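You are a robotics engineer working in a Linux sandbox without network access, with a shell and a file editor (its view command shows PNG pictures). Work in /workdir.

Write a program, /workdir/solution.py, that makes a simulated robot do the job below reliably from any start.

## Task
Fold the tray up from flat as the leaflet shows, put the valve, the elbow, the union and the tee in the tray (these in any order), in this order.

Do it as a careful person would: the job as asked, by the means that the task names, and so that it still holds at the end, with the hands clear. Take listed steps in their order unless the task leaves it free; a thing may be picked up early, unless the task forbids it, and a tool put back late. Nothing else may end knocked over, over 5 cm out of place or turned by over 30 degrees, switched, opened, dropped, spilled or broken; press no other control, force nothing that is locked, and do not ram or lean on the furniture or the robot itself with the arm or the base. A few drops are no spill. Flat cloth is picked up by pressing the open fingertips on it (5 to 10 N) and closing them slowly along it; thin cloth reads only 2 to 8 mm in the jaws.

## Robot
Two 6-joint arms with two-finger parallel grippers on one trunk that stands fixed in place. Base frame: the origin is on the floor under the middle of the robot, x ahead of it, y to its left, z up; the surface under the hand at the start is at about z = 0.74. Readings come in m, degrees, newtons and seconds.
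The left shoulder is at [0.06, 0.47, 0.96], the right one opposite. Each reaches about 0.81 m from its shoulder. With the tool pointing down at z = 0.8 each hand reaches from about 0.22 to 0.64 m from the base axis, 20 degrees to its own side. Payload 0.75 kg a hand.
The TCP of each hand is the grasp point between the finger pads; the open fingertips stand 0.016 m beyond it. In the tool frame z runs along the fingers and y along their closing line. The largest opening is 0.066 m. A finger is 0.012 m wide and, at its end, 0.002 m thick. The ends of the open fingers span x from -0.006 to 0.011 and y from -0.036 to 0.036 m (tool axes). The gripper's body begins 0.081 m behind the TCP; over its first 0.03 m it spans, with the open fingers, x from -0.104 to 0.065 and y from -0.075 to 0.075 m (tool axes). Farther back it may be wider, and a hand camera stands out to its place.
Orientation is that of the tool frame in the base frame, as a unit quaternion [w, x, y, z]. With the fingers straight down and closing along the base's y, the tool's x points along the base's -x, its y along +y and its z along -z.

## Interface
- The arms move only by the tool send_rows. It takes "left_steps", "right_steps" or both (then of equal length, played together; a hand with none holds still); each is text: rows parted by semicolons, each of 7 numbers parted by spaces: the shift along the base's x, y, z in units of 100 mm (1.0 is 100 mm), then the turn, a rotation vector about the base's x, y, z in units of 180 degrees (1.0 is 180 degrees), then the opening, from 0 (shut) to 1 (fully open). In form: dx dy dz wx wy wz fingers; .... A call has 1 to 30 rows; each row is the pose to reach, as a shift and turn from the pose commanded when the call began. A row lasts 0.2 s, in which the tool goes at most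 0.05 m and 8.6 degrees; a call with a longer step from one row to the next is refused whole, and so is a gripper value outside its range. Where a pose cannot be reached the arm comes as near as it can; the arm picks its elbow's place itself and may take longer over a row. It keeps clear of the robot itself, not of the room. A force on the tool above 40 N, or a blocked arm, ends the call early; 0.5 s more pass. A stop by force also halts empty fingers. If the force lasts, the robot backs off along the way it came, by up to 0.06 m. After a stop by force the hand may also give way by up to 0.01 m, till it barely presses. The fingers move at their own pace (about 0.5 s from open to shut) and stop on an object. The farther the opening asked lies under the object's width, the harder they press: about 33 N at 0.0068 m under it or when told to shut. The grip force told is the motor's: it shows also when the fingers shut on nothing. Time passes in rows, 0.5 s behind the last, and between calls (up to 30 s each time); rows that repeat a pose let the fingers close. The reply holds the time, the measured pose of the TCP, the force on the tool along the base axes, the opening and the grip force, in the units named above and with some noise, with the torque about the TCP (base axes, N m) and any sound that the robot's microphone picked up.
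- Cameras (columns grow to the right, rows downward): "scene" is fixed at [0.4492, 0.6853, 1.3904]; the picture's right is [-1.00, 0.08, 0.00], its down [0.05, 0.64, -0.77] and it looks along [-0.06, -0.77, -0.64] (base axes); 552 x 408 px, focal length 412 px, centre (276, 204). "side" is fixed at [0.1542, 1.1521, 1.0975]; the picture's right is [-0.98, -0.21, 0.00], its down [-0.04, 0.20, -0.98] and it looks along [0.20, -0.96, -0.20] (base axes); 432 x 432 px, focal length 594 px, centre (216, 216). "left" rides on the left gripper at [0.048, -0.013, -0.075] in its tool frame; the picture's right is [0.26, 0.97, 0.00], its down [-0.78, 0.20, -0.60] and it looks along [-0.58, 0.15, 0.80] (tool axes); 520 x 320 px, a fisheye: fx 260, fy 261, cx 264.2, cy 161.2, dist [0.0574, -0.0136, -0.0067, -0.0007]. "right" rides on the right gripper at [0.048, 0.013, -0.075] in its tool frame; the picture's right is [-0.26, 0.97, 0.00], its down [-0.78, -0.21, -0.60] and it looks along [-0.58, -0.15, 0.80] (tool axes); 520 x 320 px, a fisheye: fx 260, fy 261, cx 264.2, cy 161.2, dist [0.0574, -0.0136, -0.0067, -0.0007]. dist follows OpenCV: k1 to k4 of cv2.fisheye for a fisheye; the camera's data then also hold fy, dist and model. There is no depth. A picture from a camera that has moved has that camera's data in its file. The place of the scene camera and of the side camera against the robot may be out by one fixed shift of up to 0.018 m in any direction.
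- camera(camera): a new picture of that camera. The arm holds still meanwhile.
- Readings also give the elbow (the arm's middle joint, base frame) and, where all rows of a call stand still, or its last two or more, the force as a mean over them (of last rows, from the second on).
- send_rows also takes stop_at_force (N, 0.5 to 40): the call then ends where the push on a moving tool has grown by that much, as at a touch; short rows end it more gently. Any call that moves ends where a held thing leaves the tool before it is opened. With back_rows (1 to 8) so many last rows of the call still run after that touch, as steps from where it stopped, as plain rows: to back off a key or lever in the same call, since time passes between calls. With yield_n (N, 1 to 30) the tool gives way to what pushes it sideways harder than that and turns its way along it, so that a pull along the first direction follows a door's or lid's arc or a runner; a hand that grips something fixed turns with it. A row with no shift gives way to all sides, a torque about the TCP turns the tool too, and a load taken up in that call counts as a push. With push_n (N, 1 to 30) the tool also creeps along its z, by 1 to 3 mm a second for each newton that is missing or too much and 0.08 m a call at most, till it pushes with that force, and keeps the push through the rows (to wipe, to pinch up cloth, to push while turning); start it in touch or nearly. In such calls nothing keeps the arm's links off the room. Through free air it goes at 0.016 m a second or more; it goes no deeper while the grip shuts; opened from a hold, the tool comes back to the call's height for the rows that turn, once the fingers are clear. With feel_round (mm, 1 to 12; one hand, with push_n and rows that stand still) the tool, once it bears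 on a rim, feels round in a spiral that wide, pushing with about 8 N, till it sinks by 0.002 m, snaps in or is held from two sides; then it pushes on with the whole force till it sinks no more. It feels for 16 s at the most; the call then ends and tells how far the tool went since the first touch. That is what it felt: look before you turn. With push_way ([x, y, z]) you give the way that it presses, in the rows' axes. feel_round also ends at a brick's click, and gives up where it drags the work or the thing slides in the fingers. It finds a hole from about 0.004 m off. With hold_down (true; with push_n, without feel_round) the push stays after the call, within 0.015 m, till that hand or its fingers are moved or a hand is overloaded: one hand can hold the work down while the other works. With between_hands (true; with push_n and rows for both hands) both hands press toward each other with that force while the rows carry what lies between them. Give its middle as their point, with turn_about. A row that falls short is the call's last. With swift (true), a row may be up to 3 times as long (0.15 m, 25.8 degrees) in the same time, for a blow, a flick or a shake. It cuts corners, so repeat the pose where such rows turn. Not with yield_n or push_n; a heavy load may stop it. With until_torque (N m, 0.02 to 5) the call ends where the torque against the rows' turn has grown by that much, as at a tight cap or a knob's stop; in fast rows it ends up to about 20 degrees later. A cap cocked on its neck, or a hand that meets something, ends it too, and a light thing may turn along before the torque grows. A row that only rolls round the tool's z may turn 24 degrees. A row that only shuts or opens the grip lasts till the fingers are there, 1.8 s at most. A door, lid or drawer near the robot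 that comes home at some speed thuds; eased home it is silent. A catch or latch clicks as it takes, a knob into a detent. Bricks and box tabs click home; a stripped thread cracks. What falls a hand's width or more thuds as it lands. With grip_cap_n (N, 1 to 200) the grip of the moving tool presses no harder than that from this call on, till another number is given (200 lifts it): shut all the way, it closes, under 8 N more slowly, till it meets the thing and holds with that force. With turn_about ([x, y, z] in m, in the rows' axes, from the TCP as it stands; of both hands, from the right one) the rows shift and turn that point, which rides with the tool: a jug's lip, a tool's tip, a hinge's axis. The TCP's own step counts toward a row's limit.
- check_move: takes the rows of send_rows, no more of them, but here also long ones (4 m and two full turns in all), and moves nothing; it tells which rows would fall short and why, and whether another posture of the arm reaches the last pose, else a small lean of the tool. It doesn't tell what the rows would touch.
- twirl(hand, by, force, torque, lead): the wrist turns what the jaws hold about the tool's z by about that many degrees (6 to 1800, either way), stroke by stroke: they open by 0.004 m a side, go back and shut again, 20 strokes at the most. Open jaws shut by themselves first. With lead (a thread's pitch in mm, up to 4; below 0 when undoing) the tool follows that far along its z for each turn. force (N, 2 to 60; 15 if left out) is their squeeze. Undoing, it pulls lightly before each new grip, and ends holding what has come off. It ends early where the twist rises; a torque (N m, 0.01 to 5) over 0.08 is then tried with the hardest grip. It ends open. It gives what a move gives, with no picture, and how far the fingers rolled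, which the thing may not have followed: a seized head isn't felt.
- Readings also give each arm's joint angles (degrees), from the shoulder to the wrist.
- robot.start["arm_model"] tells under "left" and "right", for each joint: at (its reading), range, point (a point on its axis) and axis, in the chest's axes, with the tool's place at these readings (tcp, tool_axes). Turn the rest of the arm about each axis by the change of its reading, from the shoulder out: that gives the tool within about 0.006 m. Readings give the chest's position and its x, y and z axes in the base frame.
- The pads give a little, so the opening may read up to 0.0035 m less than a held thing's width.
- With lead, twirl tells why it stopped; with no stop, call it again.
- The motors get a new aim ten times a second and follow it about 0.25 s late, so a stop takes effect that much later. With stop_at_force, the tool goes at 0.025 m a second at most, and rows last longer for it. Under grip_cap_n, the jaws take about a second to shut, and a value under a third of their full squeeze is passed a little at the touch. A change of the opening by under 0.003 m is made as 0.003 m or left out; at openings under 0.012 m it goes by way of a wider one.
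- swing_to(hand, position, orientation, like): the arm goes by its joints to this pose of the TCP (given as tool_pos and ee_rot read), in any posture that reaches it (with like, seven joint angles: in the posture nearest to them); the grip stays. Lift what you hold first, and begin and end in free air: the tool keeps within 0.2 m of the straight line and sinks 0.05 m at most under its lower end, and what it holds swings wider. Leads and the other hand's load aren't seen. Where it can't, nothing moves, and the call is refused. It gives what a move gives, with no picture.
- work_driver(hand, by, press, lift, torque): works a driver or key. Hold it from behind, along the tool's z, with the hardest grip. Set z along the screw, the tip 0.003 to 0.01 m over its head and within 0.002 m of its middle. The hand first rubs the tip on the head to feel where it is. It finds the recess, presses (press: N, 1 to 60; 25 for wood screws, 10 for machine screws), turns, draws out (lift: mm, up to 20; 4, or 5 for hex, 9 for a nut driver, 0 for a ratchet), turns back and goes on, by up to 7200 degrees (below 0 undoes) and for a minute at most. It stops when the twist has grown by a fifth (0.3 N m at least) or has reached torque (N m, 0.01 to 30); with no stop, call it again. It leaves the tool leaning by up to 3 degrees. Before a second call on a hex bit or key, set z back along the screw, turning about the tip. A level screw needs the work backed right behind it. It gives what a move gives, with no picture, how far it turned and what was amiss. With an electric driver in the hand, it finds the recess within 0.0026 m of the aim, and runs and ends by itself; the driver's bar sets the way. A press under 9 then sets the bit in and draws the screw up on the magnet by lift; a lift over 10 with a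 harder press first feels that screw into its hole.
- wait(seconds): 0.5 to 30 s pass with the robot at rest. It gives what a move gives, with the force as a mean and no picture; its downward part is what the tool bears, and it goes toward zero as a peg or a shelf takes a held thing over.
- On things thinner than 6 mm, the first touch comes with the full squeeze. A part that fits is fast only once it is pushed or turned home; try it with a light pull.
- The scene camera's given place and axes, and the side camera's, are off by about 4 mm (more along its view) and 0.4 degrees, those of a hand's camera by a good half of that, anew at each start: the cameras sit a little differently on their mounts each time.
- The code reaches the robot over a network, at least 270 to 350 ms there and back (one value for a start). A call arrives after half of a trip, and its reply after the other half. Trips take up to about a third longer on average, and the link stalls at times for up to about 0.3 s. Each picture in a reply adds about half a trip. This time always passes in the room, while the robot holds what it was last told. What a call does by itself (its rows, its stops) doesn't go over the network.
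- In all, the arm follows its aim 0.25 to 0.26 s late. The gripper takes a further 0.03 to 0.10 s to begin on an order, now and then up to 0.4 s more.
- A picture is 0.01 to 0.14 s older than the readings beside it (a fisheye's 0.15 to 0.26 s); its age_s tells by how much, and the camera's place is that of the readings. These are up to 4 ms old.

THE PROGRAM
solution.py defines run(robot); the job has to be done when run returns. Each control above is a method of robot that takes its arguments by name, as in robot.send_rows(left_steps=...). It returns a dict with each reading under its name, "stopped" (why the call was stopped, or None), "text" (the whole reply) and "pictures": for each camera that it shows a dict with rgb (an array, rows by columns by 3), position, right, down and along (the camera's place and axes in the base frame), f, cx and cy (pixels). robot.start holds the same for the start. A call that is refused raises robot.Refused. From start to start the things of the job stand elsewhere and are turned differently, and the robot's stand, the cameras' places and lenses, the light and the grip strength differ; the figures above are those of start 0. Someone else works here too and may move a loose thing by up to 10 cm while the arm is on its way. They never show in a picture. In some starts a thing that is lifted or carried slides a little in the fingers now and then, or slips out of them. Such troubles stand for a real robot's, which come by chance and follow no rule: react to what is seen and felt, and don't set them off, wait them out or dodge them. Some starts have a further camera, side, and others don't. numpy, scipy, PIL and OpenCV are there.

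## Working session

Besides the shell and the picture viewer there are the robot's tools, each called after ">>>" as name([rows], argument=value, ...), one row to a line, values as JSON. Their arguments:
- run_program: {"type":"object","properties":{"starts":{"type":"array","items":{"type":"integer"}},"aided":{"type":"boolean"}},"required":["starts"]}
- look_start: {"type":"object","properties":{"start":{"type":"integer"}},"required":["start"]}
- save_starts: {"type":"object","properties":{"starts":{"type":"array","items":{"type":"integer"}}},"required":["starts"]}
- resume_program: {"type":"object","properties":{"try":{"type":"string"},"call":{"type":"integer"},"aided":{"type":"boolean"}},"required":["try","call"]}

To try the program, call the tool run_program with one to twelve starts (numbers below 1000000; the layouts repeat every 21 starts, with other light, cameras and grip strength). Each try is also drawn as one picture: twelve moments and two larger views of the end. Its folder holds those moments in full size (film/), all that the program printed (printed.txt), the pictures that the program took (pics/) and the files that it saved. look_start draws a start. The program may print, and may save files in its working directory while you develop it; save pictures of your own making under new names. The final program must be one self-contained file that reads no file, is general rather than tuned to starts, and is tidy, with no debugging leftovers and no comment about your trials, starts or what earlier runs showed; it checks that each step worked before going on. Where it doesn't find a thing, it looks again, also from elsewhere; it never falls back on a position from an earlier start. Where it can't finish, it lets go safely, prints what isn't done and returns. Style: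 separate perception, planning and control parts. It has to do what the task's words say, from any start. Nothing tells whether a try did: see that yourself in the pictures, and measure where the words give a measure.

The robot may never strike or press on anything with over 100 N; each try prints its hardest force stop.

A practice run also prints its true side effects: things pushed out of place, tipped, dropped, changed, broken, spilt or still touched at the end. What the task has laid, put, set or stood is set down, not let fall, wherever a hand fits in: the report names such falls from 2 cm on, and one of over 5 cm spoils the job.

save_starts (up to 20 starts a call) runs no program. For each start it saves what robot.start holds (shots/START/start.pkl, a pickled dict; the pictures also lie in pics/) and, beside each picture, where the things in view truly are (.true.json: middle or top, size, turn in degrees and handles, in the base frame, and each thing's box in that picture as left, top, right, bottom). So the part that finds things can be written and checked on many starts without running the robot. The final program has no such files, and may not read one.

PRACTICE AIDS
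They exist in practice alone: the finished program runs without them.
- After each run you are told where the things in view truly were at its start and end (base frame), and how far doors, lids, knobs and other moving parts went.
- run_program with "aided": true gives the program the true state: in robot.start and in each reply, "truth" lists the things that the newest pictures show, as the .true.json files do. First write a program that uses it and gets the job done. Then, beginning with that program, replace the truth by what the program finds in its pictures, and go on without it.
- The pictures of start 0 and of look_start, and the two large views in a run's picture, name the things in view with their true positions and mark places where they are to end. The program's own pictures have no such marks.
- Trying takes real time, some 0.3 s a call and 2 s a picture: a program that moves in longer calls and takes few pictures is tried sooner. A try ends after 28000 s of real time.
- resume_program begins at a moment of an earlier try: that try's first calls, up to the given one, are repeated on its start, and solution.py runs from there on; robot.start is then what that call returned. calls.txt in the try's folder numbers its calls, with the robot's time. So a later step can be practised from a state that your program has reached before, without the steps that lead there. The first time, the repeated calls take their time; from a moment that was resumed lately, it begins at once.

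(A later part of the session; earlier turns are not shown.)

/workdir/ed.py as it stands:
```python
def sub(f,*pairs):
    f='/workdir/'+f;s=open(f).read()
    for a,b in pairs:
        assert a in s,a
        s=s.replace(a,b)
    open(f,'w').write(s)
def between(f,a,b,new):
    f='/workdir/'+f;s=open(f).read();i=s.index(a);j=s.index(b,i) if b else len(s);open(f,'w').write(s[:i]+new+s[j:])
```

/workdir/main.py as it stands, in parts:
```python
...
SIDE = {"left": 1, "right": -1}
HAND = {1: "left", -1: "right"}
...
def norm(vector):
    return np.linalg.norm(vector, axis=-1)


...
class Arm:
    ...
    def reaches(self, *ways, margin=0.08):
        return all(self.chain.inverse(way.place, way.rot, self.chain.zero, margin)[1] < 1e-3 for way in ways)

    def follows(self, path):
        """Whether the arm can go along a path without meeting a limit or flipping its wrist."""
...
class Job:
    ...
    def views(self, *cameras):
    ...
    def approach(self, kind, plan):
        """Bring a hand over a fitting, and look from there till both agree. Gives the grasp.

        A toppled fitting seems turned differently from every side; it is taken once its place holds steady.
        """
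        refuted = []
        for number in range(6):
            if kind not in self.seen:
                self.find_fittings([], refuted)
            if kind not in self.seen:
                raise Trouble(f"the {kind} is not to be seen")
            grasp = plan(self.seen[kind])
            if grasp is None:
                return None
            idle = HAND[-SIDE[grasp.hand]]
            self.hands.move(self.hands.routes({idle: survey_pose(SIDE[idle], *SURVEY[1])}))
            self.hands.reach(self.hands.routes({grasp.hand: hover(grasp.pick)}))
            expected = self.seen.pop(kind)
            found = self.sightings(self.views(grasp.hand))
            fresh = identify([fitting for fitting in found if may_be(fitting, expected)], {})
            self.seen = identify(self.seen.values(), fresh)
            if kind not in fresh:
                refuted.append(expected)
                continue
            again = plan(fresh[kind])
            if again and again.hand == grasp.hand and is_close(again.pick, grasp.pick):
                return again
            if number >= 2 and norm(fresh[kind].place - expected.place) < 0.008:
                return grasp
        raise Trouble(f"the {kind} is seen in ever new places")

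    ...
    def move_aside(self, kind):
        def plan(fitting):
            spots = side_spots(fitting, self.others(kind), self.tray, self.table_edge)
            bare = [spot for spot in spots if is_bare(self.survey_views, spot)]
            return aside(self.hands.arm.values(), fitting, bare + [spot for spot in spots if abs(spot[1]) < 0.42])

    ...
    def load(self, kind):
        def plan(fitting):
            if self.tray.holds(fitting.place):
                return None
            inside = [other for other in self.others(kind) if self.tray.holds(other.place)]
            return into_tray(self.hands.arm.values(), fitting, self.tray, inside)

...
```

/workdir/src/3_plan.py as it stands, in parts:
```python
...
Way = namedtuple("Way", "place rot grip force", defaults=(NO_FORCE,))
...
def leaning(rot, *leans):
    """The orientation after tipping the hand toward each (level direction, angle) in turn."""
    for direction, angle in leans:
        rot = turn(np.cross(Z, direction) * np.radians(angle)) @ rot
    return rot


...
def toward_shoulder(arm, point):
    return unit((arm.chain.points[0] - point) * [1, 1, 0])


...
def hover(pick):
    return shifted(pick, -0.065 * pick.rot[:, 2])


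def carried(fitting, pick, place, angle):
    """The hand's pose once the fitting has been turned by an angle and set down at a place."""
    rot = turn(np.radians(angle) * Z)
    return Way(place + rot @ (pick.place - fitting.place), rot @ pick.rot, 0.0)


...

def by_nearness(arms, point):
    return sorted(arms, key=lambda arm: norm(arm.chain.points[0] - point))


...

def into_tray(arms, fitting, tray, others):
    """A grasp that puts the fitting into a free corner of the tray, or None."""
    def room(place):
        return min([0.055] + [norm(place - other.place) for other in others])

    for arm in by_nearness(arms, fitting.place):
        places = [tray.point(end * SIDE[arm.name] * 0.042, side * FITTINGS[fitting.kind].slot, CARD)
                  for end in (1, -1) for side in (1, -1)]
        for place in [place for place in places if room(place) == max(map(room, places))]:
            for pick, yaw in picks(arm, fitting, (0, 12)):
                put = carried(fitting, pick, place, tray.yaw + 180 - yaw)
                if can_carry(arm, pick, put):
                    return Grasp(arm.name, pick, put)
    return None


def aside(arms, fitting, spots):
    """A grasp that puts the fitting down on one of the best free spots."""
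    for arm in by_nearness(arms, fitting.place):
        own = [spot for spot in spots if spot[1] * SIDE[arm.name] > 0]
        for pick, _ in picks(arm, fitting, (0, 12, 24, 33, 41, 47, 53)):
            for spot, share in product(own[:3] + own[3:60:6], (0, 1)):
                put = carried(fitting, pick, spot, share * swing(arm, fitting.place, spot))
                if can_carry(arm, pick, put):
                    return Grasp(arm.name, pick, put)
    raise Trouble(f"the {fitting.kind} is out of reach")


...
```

```bash
cd /workdir && cat src/0_base.py src/1_see.py
```

```text
"""Fold the van stock tray up from flat, then put the four pipe fittings into it.

Lengths are in metres and forces in newtons. Joint angles are in radians, all other angles in
degrees. The tray's own axes are u (along it, toward the left arm), v (away from the robot) and z.
"""
import re
from collections import namedtuple
from functools import partial
from itertools import product

import cv2
import numpy as np
from scipy.ndimage import map_coordinates
from scipy.spatial.transform import Rotation

X, Y, Z = np.eye(3)
TABLE = 0.74
SIDE = {"left": 1, "right": -1}
HAND = {1: "left", -1: "right"}


class Trouble(Exception):
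    """A step could not be carried out."""


# ======================================================================================
# Geometry
# ======================================================================================

def cos(degrees):
    return np.cos(np.radians(degrees))


def sin(degrees):
    return np.sin(np.radians(degrees))


def norm(vector):
    return np.linalg.norm(vector, axis=-1)


def unit(vector):
    return vector / (norm(vector)[..., None] + 1e-12)


def turn(vector):
    """The rotation matrix of a rotation vector."""
    x, y, z = vector
    angle = np.sqrt(x * x + y * y + z * z) + 1e-12
    skew = np.array([[0, -z, y], [z, 0, -x], [-y, x, 0]]) / angle
    return np.eye(3) + np.sin(angle) * skew + (1 - np.cos(angle)) * skew @ skew


def turn_vector(matrix):
    return Rotation.from_matrix(matrix).as_rotvec()


def nearest_rotation(matrix):
    left, _, right = np.linalg.svd(matrix)
    return left @ right


def heading(degrees):
    return cos(degrees) * X + sin(degrees) * Y


class Chain:
    """The kinematics of one arm."""

    JOINTS = [0, 1, 3, 4, 5, 6]

    def __init__(self, model, chest):
        self.zero = np.radians(model["at"])[self.JOINTS]
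        self.limits = np.radians(model["range"])[self.JOINTS]
        self.points = np.array(model["point"])[self.JOINTS] + chest
        self.axes = unit(np.array(model["axis"])[self.JOINTS])
        self.tcp = np.array(model["tcp"]) + chest
        self.tool = nearest_rotation(np.array(model["tool_axes"]).T)

    def forward(self, q):
        """The tool's place and orientation, the Jacobian there and the joints' places."""
        rot, shift, points, axes = np.eye(3), np.zeros(3), [], []
        for point, axis, angle in zip(self.points, self.axes, q - self.zero):
            points.append(rot @ point + shift)
            axes.append(rot @ axis)
            rot = rot @ turn(axis * angle)
            shift = points[-1] - rot @ point
        place, points, axes = rot @ self.tcp + shift, np.array(points), np.array(axes)
        return place, rot @ self.tool, np.vstack([np.cross(axes, place - points).T, axes.T]), points

    def inverse(self, place, rot, q, margin=0.0):
        """The joint angles nearest to q for a tool pose, and how far they miss it."""
        weight = np.array([1, 1, 1, 0.2, 0.2, 0.2])
        for _ in range(80):
            now, now_rot, jacobian, _ = self.forward(q)
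            error = weight * np.r_[place - now, turn_vector(rot @ now_rot.T)]
            if norm(error) < 5e-5:
                break
            jacobian = jacobian * weight[:, None]
            step = jacobian.T @ np.linalg.solve(jacobian @ jacobian.T + 1e-4 * np.eye(6), error)
            q = q + step * min(1.0, 0.3 / np.abs(step).max())
            q = np.clip(q, self.limits[:, 0] + margin, self.limits[:, 1] - margin)
        return q, norm(error)


# ======================================================================================
# The tray as a set of hinged panels
# ======================================================================================

CARD = 0.003
WALL_HINGE, WALL = 0.0715, 0.0585
WALL_STARTED = 9
EAR_HINGE = 0.105
END_HINGE, OUTER, TOP, INNER = 0.1083, 0.0581, 0.0066, 0.0567

PANEL_CORNERS_MM = {
    "floor": [(-108.3, -71.5), (108.3, -71.5), (108.3, 71.5), (-108.3, 71.5)],
    "wall": [(0, -105), (58.5, -105), (58.5, 105), (0, 105)],
    "ear": [(0, 3.5), (64, 4), (67, 6.5), (67, 40.5), (44, 53), (0, 57)],
    "outer": [(0, -71.5), (58.1, -71.5), (58.1, 71.5), (0, 71.5)],
    "top": [(0, -68.5), (6.6, -68.5), (6.6, 68.5), (0, 68.5)],
    "inner": [(0, -68.5), (56.7, -66.5), (56.7, -50), (59.7, -48), (59.7, -27), (56.7, -25),
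              (56.7, 25), (59.7, 27), (59.7, 48), (56.7, 50), (56.7, 66.5), (0, 68.5)],
}
HINGES = ([("wall", side) for side in (1, -1)]
          + [("ear", end, side) for end in (1, -1) for side in (1, -1)]
          + [(part, end) for end in (1, -1) for part in ("outer", "top", "inner")])

Rim = namedtuple("Rim", "points outward normal plain panel")


def panel_rim(corners_mm, spacing=0.008):
    """Points along a panel's rim, their outward ways, and whether they lie on a plain stretch."""
    corners = np.array(corners_mm) / 1000
    points, outward, plain = [], [], []
    for start, end in zip(corners, np.roll(corners, -1, axis=0)):
        length, along = norm(end - start), unit(end - start)
        count = max(1, round(length / spacing))
        for share in np.r_[0, (np.arange(count) + 0.5) / count]:
            points.append(start + share * (end - start))
            outward.append([along[1], -along[0]])
            plain.append(share > 0 and length > 0.01)
    return np.array(points), np.array(outward), np.array(plain)


PANEL_RIMS = {name: panel_rim(corners) for name, corners in PANEL_CORNERS_MM.items()}


class Tray:
    """The tray at one place, with given hinge angles."""

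    def __init__(self, x, y, yaw, angles=None):
        self.middle, self.yaw = np.array([x, y, TABLE]), yaw
        self.u, self.v = heading(yaw + 90), heading(yaw)
        self.angle = dict(zip(HINGES, np.zeros(len(HINGES)) if angles is None else angles))

    def point(self, u, v, z):
        return self.middle + u * self.u + v * self.v + z * Z

    def local(self, point):
        return (point - self.middle) @ np.array([self.u, self.v, Z]).T

    def end_panels(self, end):
        """Name, hinge point and direction of the three panels of one end flap."""
        panels, root, angle = [], self.point(end * END_HINGE, 0, CARD / 2), 0
        for name, length in (("outer", OUTER), ("top", TOP), ("inner", INNER)):
            angle += self.angle[name, end]
            along = end * self.u * cos(angle) + Z * sin(angle)
            panels.append((name, root, along))
            root = root + length * along
        return panels

    def flap_height(self, end):
        """How high the free edge of an end flap stands."""
        _, root, along = self.end_panels(end)[-1]
        return (root + INNER * along)[2] - TABLE

    def is_doubled(self, end):
        """Whether an end flap stands rolled over."""
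        return self.angle["outer", end] > 78 and self.angle["top", end] + self.angle["inner", end] > 140

    def holds(self, point):
        return bool((np.abs(self.local(point)[:2]) < (0.095, 0.065)).all())

    def panels(self):
        """Name, origin and the two axes of every panel."""
        panels = [("floor", self.point(0, 0, CARD / 2), self.u, self.v)]
        for side in (1, -1):
            root, angle = self.point(0, side * WALL_HINGE, CARD / 2), self.angle["wall", side]
            along = side * self.v * cos(angle) + Z * sin(angle)
            inward = Z * cos(angle) - side * self.v * sin(angle)
            panels.append(("wall", root, along, self.u))
            for end in (1, -1):
                ear = self.angle["ear", end, side]
                panels.append(("ear", root + end * EAR_HINGE * self.u,
                               end * self.u * cos(ear) + inward * sin(ear), along))
        for end in (1, -1):
            panels += [panel + (self.v,) for panel in self.end_panels(end)]
        return panels

    def rim(self):
        parts = []
        for index, (name, origin, first, second) in enumerate(self.panels()):
            points, outward, plain = PANEL_RIMS[name]
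            axes = np.array([first, second])
            parts.append((origin + points @ axes, outward @ axes,
                          np.tile(np.cross(first, second), (len(plain), 1)),
                          plain, np.full(len(plain), index)))
        return Rim(*map(np.concatenate, zip(*parts)))


# ======================================================================================
# The fittings as sets of cylinders
# ======================================================================================

UNION_HEIGHT = 0.043

# parts: the two ends and the radius of each cylinder, in mm. grips: the direction of the finger's
# breadth and the point gripped. slot: how far from the tray's middle line the fitting is put.
Kind = namedtuple("Kind", "metal parts grips grip_height slot")
FITTINGS = {
    "valve": Kind("brass", [((-27, 0, 15), (27, 0, 15), 14), ((0, 0, 15), (0, 0, 42), 7),
                            ((-22, 0, 42), (22, 0, 42), 5)],
                  [(0, (0, 0))], 0.015, 0.036),
    "union": Kind("steel", [((0, 0, 0), (0, 0, 43), 16), ((0, 0, 14), (0, 0, 29), 20)],
                  [(angle, (0, 0)) for angle in (0, 45, 90, 135)], 0.022, 0.036),
    "elbow": Kind("copper", [((-14, -10.5, 12), (22.5, -10.5, 12), 12), ((-10.5, -14, 12), (-10.5, 22.5, 12), 12)],
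                  [(0, (-0.007, 0)), (90, (0, -0.007))], 0.013, 0.036),
    "tee": Kind("copper", [((-33, -10.5, 12), (33, -10.5, 12), 12), ((0, -10.5, 12), (0, 22.5, 12), 12)],
                [(0, (0, 0))], 0.013, 0.029),
}


class Fitting(namedtuple("Fitting", "kind place yaw score")):
    """A fitting as seen: the place is that of its foot, and the score tells how well it matched."""

    def point(self, x, y, z):
        return self.place + x * heading(self.yaw) + y * heading(self.yaw + 90) + z * Z

# ======================================================================================
# Perception: cameras
# ======================================================================================

CARD_WARMTH = 0.45


def table_grid(xs, ys, height=0.0):
    x, y = np.meshgrid(xs, ys, indexing="ij")
    return np.stack([x, y, 0 * x + TABLE + height], axis=-1)


class View:
    """One picture, with the camera's place as it was reported."""

    def __init__(self, name, picture, arm=None):
        self.name, self.rgb = name, picture["rgb"]
        self.reported = (np.array(picture["position"], float), nearest_rotation(
            np.column_stack([picture["right"], picture["down"], picture["along"]])))
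        self.place, self.rot = self.reported
        self.dist = list(picture["dist"]) if picture.get("model") == "fisheye" else None
        self.focal = np.array([picture["f"], picture.get("fy", picture["f"])])
        self.centre = np.array([picture["cx"], picture["cy"]]) - 0.5
        self.mount = arm.chain.forward(arm.read)[:3:2] if arm else None
        colour = self.rgb.astype(np.float32) + 4
        self.warmth = np.log(colour[..., 0] / colour[..., 2])
        self.redness = np.log(colour[..., 0] / colour[..., 1])
        self.light = colour.mean(axis=2)
        self.dark = 0.3 * np.percentile(self.light, 90)

    def spread(self, angle):
        """The fisheye's image radius for a ray at this angle to its axis."""
        return angle * np.polyval(np.r_[self.dist[::-1], 1], angle ** 2)

    def project(self, points):
        local = (points - self.place) @ self.rot
        if self.dist is None:
            return self.centre + self.focal * local[..., :2] / np.maximum(local[..., 2:], 1e-3)
        radius = norm(local[..., :2]) + 1e-12
        angle = np.minimum(np.arctan2(radius, local[..., 2]), 1.5)
        return self.centre + self.focal * local[..., :2] * (self.spread(angle) / radius)[..., None]

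    def sample(self, image, pixels, fill=np.nan, order=1):
        return map_coordinates(image, [pixels[..., 1], pixels[..., 0]], order=order, cval=fill)

    def learn_colours(self):
        """Sort the pixels by their colour against that of the bare table."""
        pixels = self.project(table_grid(np.arange(0.3, 0.64, 0.01), np.arange(-0.5, 0.5, 0.01)))
        bright = self.sample(self.light, pixels) > 1.5 * self.dark
        warmth, red = (image - (np.percentile(self.sample(image, pixels)[bright], 25) if bright.sum() > 50 else 0.03)
                       for image in (self.warmth, self.redness))
        self.cardness, self.lit = warmth / CARD_WARMTH, self.light > 0.6 * self.dark
        self.card = (self.cardness > 0.6) & (self.cardness < 1.9) & self.lit
        self.bare = (self.cardness < 0.45) & (self.light > self.dark)
        self.evidence = self.card.astype(np.float32) - self.bare
        red, yellow = (cv2.GaussianBlur(image, (0, 0), 0.7) for image in (red, warmth - red))
        filled = np.where(self.light > self.dark, self.light, 2.5 * self.dark)
        backdrop = cv2.medianBlur(np.uint8(filled - 4), 131 if self.dist else 71) + 4.0
        stands_out = np.abs(np.log(self.light / backdrop)) > 0.17
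        metals = {"brass": yellow > np.maximum(0.42, 0.22 + 1.3 * red),
                  "copper": red > np.clip(0.12 + 0.55 * yellow, 0.22, 0.5),
                  "steel": (self.cardness < 0.7) & stands_out & (self.light > self.dark)}
        self.metal = {name: mask & (self.light > 0.4 * self.dark) for name, mask in metals.items()}

    def ignore_floor(self, table_edge):
        """Take no colour beyond the table's near edge as evidence of card."""
        xs, ys = np.linspace(table_edge - 0.3, table_edge + 0.005, 30), np.linspace(-0.7, 0.7, 70)
        grid = table_grid(xs, ys)
        outline = np.vstack([grid[0], grid[:, -1], grid[-1, ::-1], grid[::-1, 0]])
        cv2.fillPoly(self.evidence, [np.int32(self.project(outline))], 0)


# ======================================================================================
# Perception: the tray
# ======================================================================================

Fit = namedtuple("Fit", "state cov match")
LEAST_MATCH, GOOD_MATCH = 0.8, 0.92
DOUBT_PIXELS = {"wall": 20, "ear": 250, "flap": 20}
HINGE_GROUPS = HINGES[:6] + [("flap", 1), ("flap", -1)]
LIKELY_ANGLES = {
    "wall": [[angle] for angle in range(0, 111, 5)],
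    "ear": [[85]] + [[angle] for angle in range(-45, 16, 10)],
    "flap": [[90, 84, 96]] + [[outer, bend, bend] for outer in range(0, 71, 10)
                              for bend in (0, 4, 8, 12, 16, 24, 32, 40, 50)],
}


def silhouette_mask(view, rim):
    mask = np.zeros(view.light.shape, np.uint8)
    for face in (0.5, -0.5):
        pixels = np.round(view.project(rim.points + face * CARD * rim.normal) * 8).astype(np.int32)
        for panel in np.unique(rim.panel):
            cv2.fillPoly(mask, [pixels[rim.panel == panel]], 1, shift=3)
    return mask


def silhouette(view, tray):
    """The rim points on the tray's outline: indices, card faces, pixels and outward normals."""
    rim = tray.rim()
    sight = view.place - rim.points
    face = np.sign((sight * rim.normal).sum(1)) * np.where((sight * rim.outward).sum(1) > 0, -0.5, 0.5)
    lift = CARD * face[:, None] * rim.normal
    pixels = view.project(rim.points + lift)
    along = view.project(rim.points + lift + 0.001 * np.cross(rim.normal, rim.outward)) - pixels
    normals = unit(along[:, ::-1] * [1, -1])
    inner = view.project(rim.points - lift - CARD * rim.outward)
    normals *= np.sign(((pixels - inner) * normals).sum(1))[:, None]
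    mask = silhouette_mask(view, rim).astype(np.float32)
    free = rim.plain.copy()
    for distance in (2.5, 5):
        free &= view.sample(mask, pixels + distance * normals, fill=1) < 0.3
    return np.flatnonzero(free), face[free], pixels[free], normals[free]


def find_edges(view, pixels, normals, reach):
    """Along each normal, the nearest step from card to bare table, and whether there is one."""
    steps = np.arange(-reach - 5, reach + 5.1, 0.5)
    lines = pixels[:, None] + steps[:, None] * normals[:, None]

    def mean_over(values, first, last):
        return sum(np.roll(values, -k, axis=1) for k in range(first, last)) / (last - first)

    card = mean_over(view.sample(view.card.astype(np.float32), lines, 0), -10, -4)
    bare = mean_over(view.sample(view.bare.astype(np.float32), lines, 0), 4, 10)
    level = view.sample(np.clip(view.cardness, 0, 1), lines, 0)
    drop = mean_over(level, -4, 0) - mean_over(level, 1, 5)
    score = np.where(np.minimum(card, bare) > 0.75, drop, 0) - 0.006 * np.abs(steps)
    score[:, :10] = score[:, -10:] = -1
    rows, best = np.arange(len(pixels)), score.argmax(axis=1)
    before, peak, after = (drop[rows, best + k] for k in (-1, 0, 1))
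    shift = np.clip(0.25 * (after - before) / np.maximum(2 * peak - before - after, 0.02), -0.5, 0.5)
    return steps[best] + shift, score[rows, best] > 0.15


def outline_scores(view, tray, places, gap):
    """How well the tray's outline fits the picture at each of many places (x, y, yaw)."""
    rim = tray.rim()
    if any(abs(angle) > 20 for angle in tray.angle.values()):
        chosen = silhouette(view, tray)[0][::2]
    else:
        chosen = np.flatnonzero(rim.plain & (np.abs(tray.local(rim.points + 0.004 * rim.outward)[:, :2])
                                             > [0.232, 0.115]).any(axis=1))[::2]
    points = rim.points[chosen]
    out = unit(np.cross(view.place - points, np.cross(rim.normal, rim.outward)[chosen]))
    out *= np.sign((out * rim.outward[chosen]).sum(1))[:, None]
    level = np.abs(rim.normal[chosen, 2:]) > 0.94
    out = np.where(level, rim.outward[chosen], out)
    u, v = heading(places[:, 2:] + 90), heading(places[:, 2:])
    middles = np.column_stack([places[:, :2], np.full(len(places), TABLE)])
    found = []
    for way in (-1, 1):
        local = tray.local(points + way * gap * out)
        world = middles[:, None] + local[:, :1] * u[:, None] + local[:, 1:2] * v[:, None] + local[:, 2:] * Z
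        found.append(-way * view.sample(view.evidence, view.project(world), 0, order=0))
    return np.minimum(*found).sum(axis=1)


class Tracker:
    """Kalman filter for the tray's place and hinges, and for the errors of arms and cameras."""

    PLACE, ANGLES = slice(0, 3), slice(3, 15)
    CAMERA = {"left": slice(15, 27), "right": slice(27, 39), "scene": slice(39, 45)}
    ARM_SIGMA = np.r_[np.radians([0.5, 0.5, 0.5, 1.5, 1.5, 3]), [0.002] * 3, [0.005] * 3]
    SCENE_SIGMA = np.r_[[0.012] * 3, [0.01] * 3]
    WOBBLE = np.r_[[0.001] * 3, [0.005] * 3]
    PIXEL_SIGMA = 2.0

    def __init__(self):
        self.state, self.match = np.zeros(45), 0
        self.state[self.PLACE] = 0.42, 0, 0
        self.cov = np.diag(np.r_[0.1, 0.1, 30, [0.3] * 12, self.ARM_SIGMA, self.ARM_SIGMA,
                                 self.SCENE_SIGMA] ** 2)

    def tray(self, state=None):
        state = self.state if state is None else state
        return Tray(*state[self.PLACE], state[self.ANGLES])

    def joint_offsets(self, hand):
        return self.state[self.CAMERA[hand]][:6]

    def reset(self, index, value, sigma):
        self.cov[index, :] = self.cov[:, index] = 0
        self.state[index], self.cov[index, index] = value, sigma ** 2

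    def expect_place(self, place, shift=0.012, yaw=4.0):
        for index, sigma in enumerate((shift, shift, yaw)):
            self.reset(index, place[index], sigma)

    def expect_angle(self, hinge, angle, sigma):
        self.reset(self.ANGLES.start + HINGES.index(hinge), angle, sigma)

    def loosen(self, shift=0.008, yaw=3.0, angle=1.0):
        """Allow for the tray having been handled since it was last seen."""
        self.cov[:9, :9] += np.diag(np.r_[shift, shift, yaw, [angle] * 6] ** 2)

    def aim(self, view, state=None):
        """Give the view the camera pose that the state holds to be true."""
        state = self.state if state is None else state
        place, rot = view.reported
        errors = state[self.CAMERA[view.name]]
        place, rot = place + rot @ errors[-6:-3], rot @ turn(errors[-3:])
        if view.mount:
            tcp, jacobian = view.mount
            twist = jacobian @ errors[:6] + (state[45:] if len(state) > 45 else 0)
            place, rot = tcp + twist[:3] + turn(twist[3:]) @ (place - tcp), turn(twist[3:]) @ rot
        view.place, view.rot = place, rot

    def search(self, views):
        """Put the tray at the place on the table where its outline fits the views best."""
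        flat = max(self.state[self.ANGLES]) < 5
        xs, ys = np.arange(0.27, 0.6, 0.015), np.arange(-0.27, 0.27, 0.015)
        yaws = np.arange(-90, 90, 5) if flat else self.tray().yaw + np.arange(-45, 46, 5)
        places = np.stack(np.meshgrid(xs, ys, yaws), -1).reshape(-1, 3)
        scores = sum(outline_scores(view, self.tray(), places, 0.016) for view in views)
        self.expect_place(places[scores.argmax()])

    def choose_angles(self, views, group):
        """Bend a group of hinges so that the silhouette covers the most card and the least table.

        In doubt the hinges stay as they were expected to be.
        """
        hinges = [(part, group[1]) for part in ("outer", "top", "inner")] if group[0] == "flap" else [group]
        options, scores = [[self.tray().angle[hinge] for hinge in hinges]] + LIKELY_ANGLES[group[0]], []
        for option in options:
            tray = self.tray()
            tray.angle.update(zip(hinges, option))
            scores.append(sum((view.evidence * silhouette_mask(view, tray.rim())).sum() for view in views))
        scores[0] += DOUBT_PIXELS[group[0]]
        for hinge, angle in zip(hinges, options[int(np.argmax(scores))]):
            self.expect_angle(hinge, angle, 6)

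    def linearise(self, view, state, reach):
        """The outline's distances from the picture's edges, and their slopes over the state."""
        self.aim(view, state)
        chosen, face, pixels, normals = silhouette(view, self.tray(state))
        if not len(chosen):
            return np.zeros(0), np.zeros((0, len(state))), 0
        distance, found = find_edges(view, pixels, normals, reach)
        open_view = sum(np.abs(view.sample(view.evidence, pixels + way * normals, 0)) for way in (-5, 5)) > 1.8
        chosen, face, normals = chosen[found], face[found, None], normals[found]

        def along_normals(trial, points):
            self.aim(view, trial)
            return (view.project(points) * normals).sum(1)

        def outline(trial):
            rim = self.tray(trial).rim()
            return rim.points[chosen] + CARD * face * rim.normal[chosen]

        points = outline(state)
        base, slopes = along_normals(state, points), np.zeros((len(chosen), len(state)))
        for index in np.r_[:15, self.CAMERA[view.name], 45:51]:
            trial = state.copy()
            trial[index] += 1e-5
            slopes[:, index] = (along_normals(trial, outline(trial) if index < 15 else points) - base) / 1e-5
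        return distance[found], slopes, open_view.sum()

    def solve(self, views):
        """The state that explains the edges in the views best, starting from the present one."""
        size = len(self.state)
        prior = np.r_[self.state, np.zeros(6 * len(views))]
        information = np.diag(np.r_[np.zeros(size), np.tile(self.WOBBLE ** -2, len(views))])
        information[:size, :size] = np.linalg.inv(self.cov)
        state, own = prior.copy(), [np.r_[:size, size + 6 * number + np.arange(6)] for number in range(len(views))]
        for reach in (26, 18, 12, 7, 4, 3):
            distances, slopes, visible = [], [], 0
            for view, indices in zip(views, own):
                distance, slope, count = self.linearise(view, state[indices], reach)
                slopes.append(np.zeros((len(distance), len(state))))
                slopes[-1][:, indices] = slope
                distances.append(distance)
                visible += count
            distances, slopes, step = np.concatenate(distances), np.vstack(slopes), np.zeros(len(state))
            for scale in np.maximum(reach / np.array([2, 3, 4]), 1.0):
                weight = 1 / (1 + ((distances - slopes @ step) / scale) ** 2) / max(scale, self.PIXEL_SIGMA) ** 2
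                hessian = information + slopes.T @ (slopes * weight[:, None])
                step = np.linalg.solve(hessian, slopes.T @ (weight * distances) - information @ (state - prior))
            state = state + step
        for view, indices in zip(views, own):
            self.aim(view, state[indices])
        matched = (np.abs(distances - slopes @ step) < 2).sum()
        return Fit(state[:size], np.linalg.inv(hessian)[:size, :size], matched / max(visible, 60))

    def update(self, views, groups=()):
        """Fit the views, not knowing how far the given groups of hinges are bent. Tells if it worked."""
        prior, fits = Fit(self.state, self.cov, LEAST_MATCH), []
        for lost in (False, True):
            self.state, self.cov = prior.state.copy(), prior.cov.copy()
            for view in views:
                self.aim(view)
            if lost or self.cov[0, 0] > 0.05 ** 2:
                self.search(views)
            for _ in range(3):
                for group in groups:
                    self.choose_angles(views, group)
                fits.append(self.solve(views))
                moved = np.abs(fits[-1].state - self.state)[self.PLACE]
                self.state[self.PLACE] = fits[-1].state[self.PLACE]
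                if (moved < (0.004, 0.004, 1.5)).all():
                    break
            if fits[-1].match > GOOD_MATCH:
                break
        best = fits[-1] if fits[-1].match > GOOD_MATCH else max([prior] + fits, key=lambda fit: fit.match)
        self.state, self.cov, self.match = best
        if best is not fits[-1]:
            for view in views:
                self.aim(view)
        return best is not prior
```

```bash
cd /workdir && python3 - <<'P'
from ed import *
sub('src/3_plan.py',
('''def carried(fitting, pick, place, angle):''',
'''def viewpoint(arm, pick):
    """Where to look at a pick from. A hand that has to lean far looks more upright, lest its view graze the table."""
    back, lean = toward_shoulder(arm, pick.place), np.degrees(np.arccos(np.clip(-pick.rot[2, 2], 0, 1)))
    ways = [Way(pick.place + distance * back + 0.1 * Z, leaning(pick.rot, (back, 20 - lean)), 1.0)
            for distance in (0.06, 0.09, 0.12, 0.15) if lean > 30]
    return next((way for way in ways if arm.reaches(way) and arm.follows([way, hover(pick)])), hover(pick))


def carried(fitting, pick, place, angle):'''),
('''def by_nearness(arms, point):
    return sorted(arms, key=lambda arm: norm(arm.chain.points[0] - point))
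''','''def by_nearness(arms, point, at_work):
    """The arms, the nearer first; in doubt, the one that is at work there already."""
    return sorted(arms, key=lambda arm: norm(arm.chain.points[0] - point) - 0.05 * (arm.name == at_work))
'''),
('''    for arm in by_nearness(arms, fitting.place):
        places =''','''    for arm in arms:
        places ='''),
('''    for arm in by_nearness(arms, fitting.place):
        own =''','''    for arm in arms:
        own ='''))
sub('src/5_job.py',
('''        refuted = []
        for number in range(6):''','''        def grasp_for(fitting):
            return plan(by_nearness(self.hands.arm.values(), fitting.place, hand), fitting)

        refuted, hand = [], None
        for number in range(6):'''),
('''            grasp = plan(self.seen[kind])
''','''            grasp = grasp_for(self.seen[kind])
'''),
('''            idle = HAND[-SIDE[grasp.hand]]
''','''            hand, idle = grasp.hand, HAND[-SIDE[grasp.hand]]
'''),
('''{grasp.hand: hover(grasp.pick)}))''','''{hand: viewpoint(self.hands.arm[hand], grasp.pick)}))'''),
('''self.views(grasp.hand))''','''self.views(hand))'''),
('''            again = plan(fresh[kind])
            if again and again.hand == grasp.hand and''','''            again = grasp_for(fresh[kind])
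            if again and again.hand == hand and'''),
('''        def plan(fitting):
            spots =''','''        def plan(arms, fitting):
            spots ='''),
('''aside(self.hands.arm.values(), fitting,''','''aside(arms, fitting,'''),
('''        def plan(fitting):
            if self.tray''','''        def plan(arms, fitting):
            if self.tray'''),
('''into_tray(self.hands.arm.values(), fitting,''','''into_tray(arms, fitting,'''))
P
sh dev.sh "last=1,verbose=True"; awk 'length>120' main.py; cat solution.py
```

```text
import sys;sys.path.insert(0,'/workdir')
import harness
def run(robot): harness.go(robot,last=1,verbose=True)
```

>>> resume_program(try="077_start120", call=24, aided=true)

```text
start 120: the program ran to its end; ended at 189 s after 85 calls; force stops 0; side effects: none; picture: runs/080_start120/film.png
truly, at the start (base frame, m): tray middle [0.412, 0.031, 0.741], turned -102.0 degrees; valve middle [0.31, 0.335, 0.763], turned -121.0 degrees; tray inside top [0.416, 0.03, 0.743], turned -102.0 degrees; elbow middle [0.349, -0.275, 0.752], turned 46.0 degrees; union middle [0.571, 0.056, 0.761], turned 147.0 degrees; tee middle [0.562, -0.31, 0.752], turned -40.0 degrees; tray left front ear middle [0.344, 0.186, 0.741], turned to 0.0 degrees (shut 90.0, open 0.0); tray front wall middle [0.314, 0.052, 0.741], turned to 0.0 degrees (shut 90.0, open 0.0); tray right inner wall middle [0.37, -0.166, 0.741], turned to 0.0 degrees (shut 90.0, open 0.0); tray right wall top middle [0.377, -0.135, 0.741], turned to 0.0 degrees (shut 90.0, open 0.0); tray right front ear middle [0.286, -0.082, 0.741], turned to 0.0 degrees (shut 90.0, open 0.0); tray left outer wall middle [0.441, 0.166, 0.741], turned to 0.0 degrees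 (shut 90.0, open 0.0); tray right outer wall middle [0.383, -0.103, 0.741], turned to 0.0 degrees (shut 90.0, open 0.0); tray left wall top middle [0.448, 0.197, 0.741], turned to 0.0 degrees (shut 90.0, open 0.0); tray left inner wall middle [0.454, 0.228, 0.741], turned to 0.0 degrees (shut 90.0, open 0.0); tray right back ear middle [0.481, -0.124, 0.741], turned to 0.0 degrees (shut 90.0, open 0.0)
truly, at the end (base frame, m): tray middle [0.412, 0.031, 0.741], turned -102.0 degrees; valve middle [0.31, 0.335, 0.763], turned -121.0 degrees; tray inside top [0.416, 0.03, 0.743], turned -102.0 degrees; elbow middle [0.294, -0.342, 0.752], turned 48.0 degrees; union middle [0.468, -0.384, 0.761], turned 146.0 degrees; tee middle [0.464, -0.502, 0.752], turned -40.0 degrees; tray left inner wall middle [0.454, 0.228, 0.741], turned to 0.0 degrees (shut 90.0, open 0.0); tray left wall top middle [0.448, 0.197, 0.741], turned to 0.0 degrees (shut 90.0, open 0.0); tray left front ear middle [0.344, 0.186, 0.741], turned to 0.0 degrees (shut 90.0, open 0.0); tray left outer wall middle [0.441, 0.166, 0.741], turned to 0.0 degrees (shut 90.0, open 0.0); tray right inner wall middle [0.37, -0.166, 0.741], turned to 0.0 degrees (shut 90.0, open 0.0); tray left back ear middle [0.538, 0.144, 0.741], turned to 0.0 degrees (shut 90.0, open 0.0); short drain pipe middle [0.466, -0.87, 0.753], turned -90.0 degrees; tray right wall top middle [0.377, -0.135, 0.741], turned to 0.0 degrees (shut 90.0, open 0.0); tray right back ear middle [0.481, -0.124, 0.741], turned to 0.0 degrees (shut 90.0, open 0.0); long drain pipe middle [0.326, -0.87, 0.753], turned -90.0 degrees
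truly, parts that move: tray left front ear turns from 90 (shut) to 0 (open) degrees: 0 at the start, 0 to 0 on the way, 0 at the end; tray front wall turns from 90 (shut) to 0 (open) degrees: 0 at the start, 0 to 0 on the way, 0 at the end; tray right inner wall turns from 90 (shut) to 0 (open) degrees: 0 at the start, 0 to 0 on the way, 0 at the end; tray right wall top turns from 90 (shut) to 0 (open) degrees: 0 at the start, 0 to 0 on the way, 0 at the end; tray right front ear turns from 90 (shut) to 0 (open) degrees: 0 at the start, 0 to 0 on the way, 0 at the end; tray left outer wall turns from 90 (shut) to 0 (open) degrees: 0 at the start, 0 to 0 on the way, 0 at the end; tray right outer wall turns from 90 (shut) to 0 (open) degrees: 0 at the start, 0 to 0 on the way, 0 at the end; tray left wall top turns from 90 (shut) to 0 (open) degrees: 0 at the start, 0 to 0 on the way, 0 at the end
```

```bash
cd /workdir && cp main.py solution.py && sed -n 8,40p runs/080*/log.txt | cut -c1-110; grep -n "FIND\|Setback\|CRASH" runs/080*/log.txt
```

```text
[14] FIND tee 0.84 (564 -302) err 8/1; valve 0.70 (310 344) err 9/-2; elbow 0.60 (352 -270) err 6/-1; union 0.
table edge 0.17600000000000005
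== step 1 at call 14 t=62.7
[15] l e=[ 1 -1  0]/0.4 d2 (412 31 -12.1) W 0? 0 E 0 0 0? 0? L 0 0 0 R 0? 0? 0? lo=0
[16] r e=[ 0 -2  0]/0.5 d2 (412 31 -12.1) W 0 0 E 0 0? 0 0? L 0 0? 0 R 0 0 0 ro=66
[17] FIND union 0.94 (610 -2) err 20/0;
[18] l e=[1 0 0]/0.4 d2 (412 31 -12.1) W 0 0 E 0 0? 0 0? L 0 0? 0 R 0 0 0 lo=0
[19] r e=[0 0 0]/0.4 d2 (412 31 -12.1) W 0 0 E 0 0? 0 0? L 0 0? 0 R 0 0 0 ro=66
[20] FIND union 0.94 (610 -2) err 20/0;
[21] r e=[ 1 -1 -1]/0.4 d2 (412 31 -12.1) W 0 0 E 0 0? 0 0? L 0 0 0? R 0 0 0 ro=66
[22] r e=[ 3  0 11]/0.8 d2 F=[-11  -8  11] (412 31 -12.1) W 0 0? E 0 0? 0 0? L 0 0 0 R 0 0 0 ro=66
[23] r e=[2 2 8]/1.0 d2 F=[-6 -4  5] (412 31 -12.1) W 0 0? E 0 0? 0 0? L 0 0 0 R 0 0 0 ro=43
[24] r e=[ -3  -2 -12]/1.3 d2 F=[ 5  3 -4] (412 31 -12.1) W 0 0? E 0 0? 0 0? L 0 0 0 R 0 0 0 ro=43
[25] r e=[-1 -3 -2]/0.4 d2 (412 31 -12.0) W 0? 0? E 0 0 0 0 L 0 0 0 R 0 0 0 ro=43
[26] r e=[-2  1  0]/0.2 d2 (412 31 -12.0) W 0? 0? E 0 0 0 0 L 0 0 0 R 0 0 0 ro=43
[27] r e=[-2  0 -3]/0.7 d2 (412 31 -12.0) W 0? 0? E 0 0 0 0 L 0 0 0 R 0 0 0 ro=43
[28] r e=[-2  1 -3]/0.7 d2 (412 31 -12.0) W 0? 0? E 0 0 0 0 L 0 0 0 R 0 0 0 ro=43
[29] r e=[-3  2 -3]/0.8 d2 (412 31 -12.0) W 0? 0? E 0 0 0 0 L 0 0 0 R 0 0 0 ro=43
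[30] r e=[-3  2 -2]/0.8 d2 (412 31 -12.0) W 0? 0? E 0 0 0 0 L 0 0 0 R 0 0 0 ro=43
[31] r e=[-3  2 -2]/0.7 d2 (412 31 -12.0) W 0? 0? E 0 0 0 0 L 0 0 0 R 0 0 0 ro=43
[32] r e=[-3  2 -1]/0.8 d2 (412 31 -12.0) W 0? 0? E 0 0 0 0 L 0 0 0 R 0 0 0 ro=43
[33] r e=[0 4 4]/1.1 d2 (412 31 -12.0) W 0? 0? E 0 0 0 0 L 0 0 0 R 0 0 0 ro=43
[34] r e=[-1  4  1]/0.7 d2 (412 31 -12.0) W 0? 0? E 0 0 0 0 L 0 0 0 R 0 0 0 ro=43
[35] r e=[-1  3  2]/0.4 d2 (412 31 -12.0) W 0? 0? E 0 0 0 0 L 0 0 0 R 0 0 0 ro=55
[36] r e=[0 3 2]/0.5 d2 (412 31 -12.0) W 0? 0? E 0 0 0 0 L 0 0 0 R 0 0 0 ro=55
[37] l e=[0 1 1]/0.3 d2 (412 31 -12.0) W 0? 0? E 0 0 0 0 L 0 0 0 R 0 0 0 lo=0
[38] r e=[1 2 1]/0.6 d2 (412 31 -12.1) W 0 0? E 0? 0 0 0 L 0 0 0 R 0 0 0 ro=64
[39] FIND elbow 0.92 (346 -264) err 11/-1;
[40] r e=[2 2 2]/0.6 d2 (412 31 -12.1) W 0 0? E 0? 0 0 0 L 0 0 0 R 0 0 0 ro=64
[41] r e=[1 0 1]/0.6 d2 (412 31 -12.1) W 0? 0 E 0? 0 0 0 L 0 0 0 R 0 0 0 ro=64
[42] r e=[ 0 -1 -1]/0.9 d2 (412 31 -12.1) W 0 0 E 0? 0 0 0 L 0? 0 0 R 0 0 0 ro=64
[43] r e=[ 0 -2 -2]/0.8 d2 (412 31 -12.1) W 0 0 E 0? 0 0 0 L 0? 0 0 R 0 0 0 ro=40
[44] r e=[ 1 -2  0]/0.7 d2 (412 31 -12.1) W 0 0 E 0? 0 0 0 L 0? 0 0 R 0 0 0 ro=40
7:[14] FIND tee 0.84 (564 -302) err 8/1; valve 0.70 (310 344) err 9/-2; elbow 0.60 (352 -270) err 6/-1; union 0.56 (618 -12) err 9/0;
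8:[14] FIND tee 0.84 (564 -302) err 8/1; valve 0.70 (310 344) err 9/-2; elbow 0.60 (352 -270) err 6/-1; union 0.56 (618 -12) err 9/0;
13:[17] FIND union 0.94 (610 -2) err 20/0;
16:[20] FIND union 0.94 (610 -2) err 20/0;
35:[39] FIND elbow 0.92 (346 -264) err 11/-1;
64:[68] FIND tee 0.93 (560 -296) err 14/1;
```

```bash
cd /workdir && cmp main.py solution.py && cp solution.py solution_far.py && python3 -m pyflakes solution.py 2>&1 | head; grep -n "open(\|import " solution.py
```

```text
python3.13: No module named pyflakes
6:import re
7:from collections import namedtuple
8:from functools import partial
9:from itertools import product
11:import cv2
12:import numpy as np
13:from scipy.ndimage import map_coordinates
14:from scipy.spatial.transform import Rotation
```

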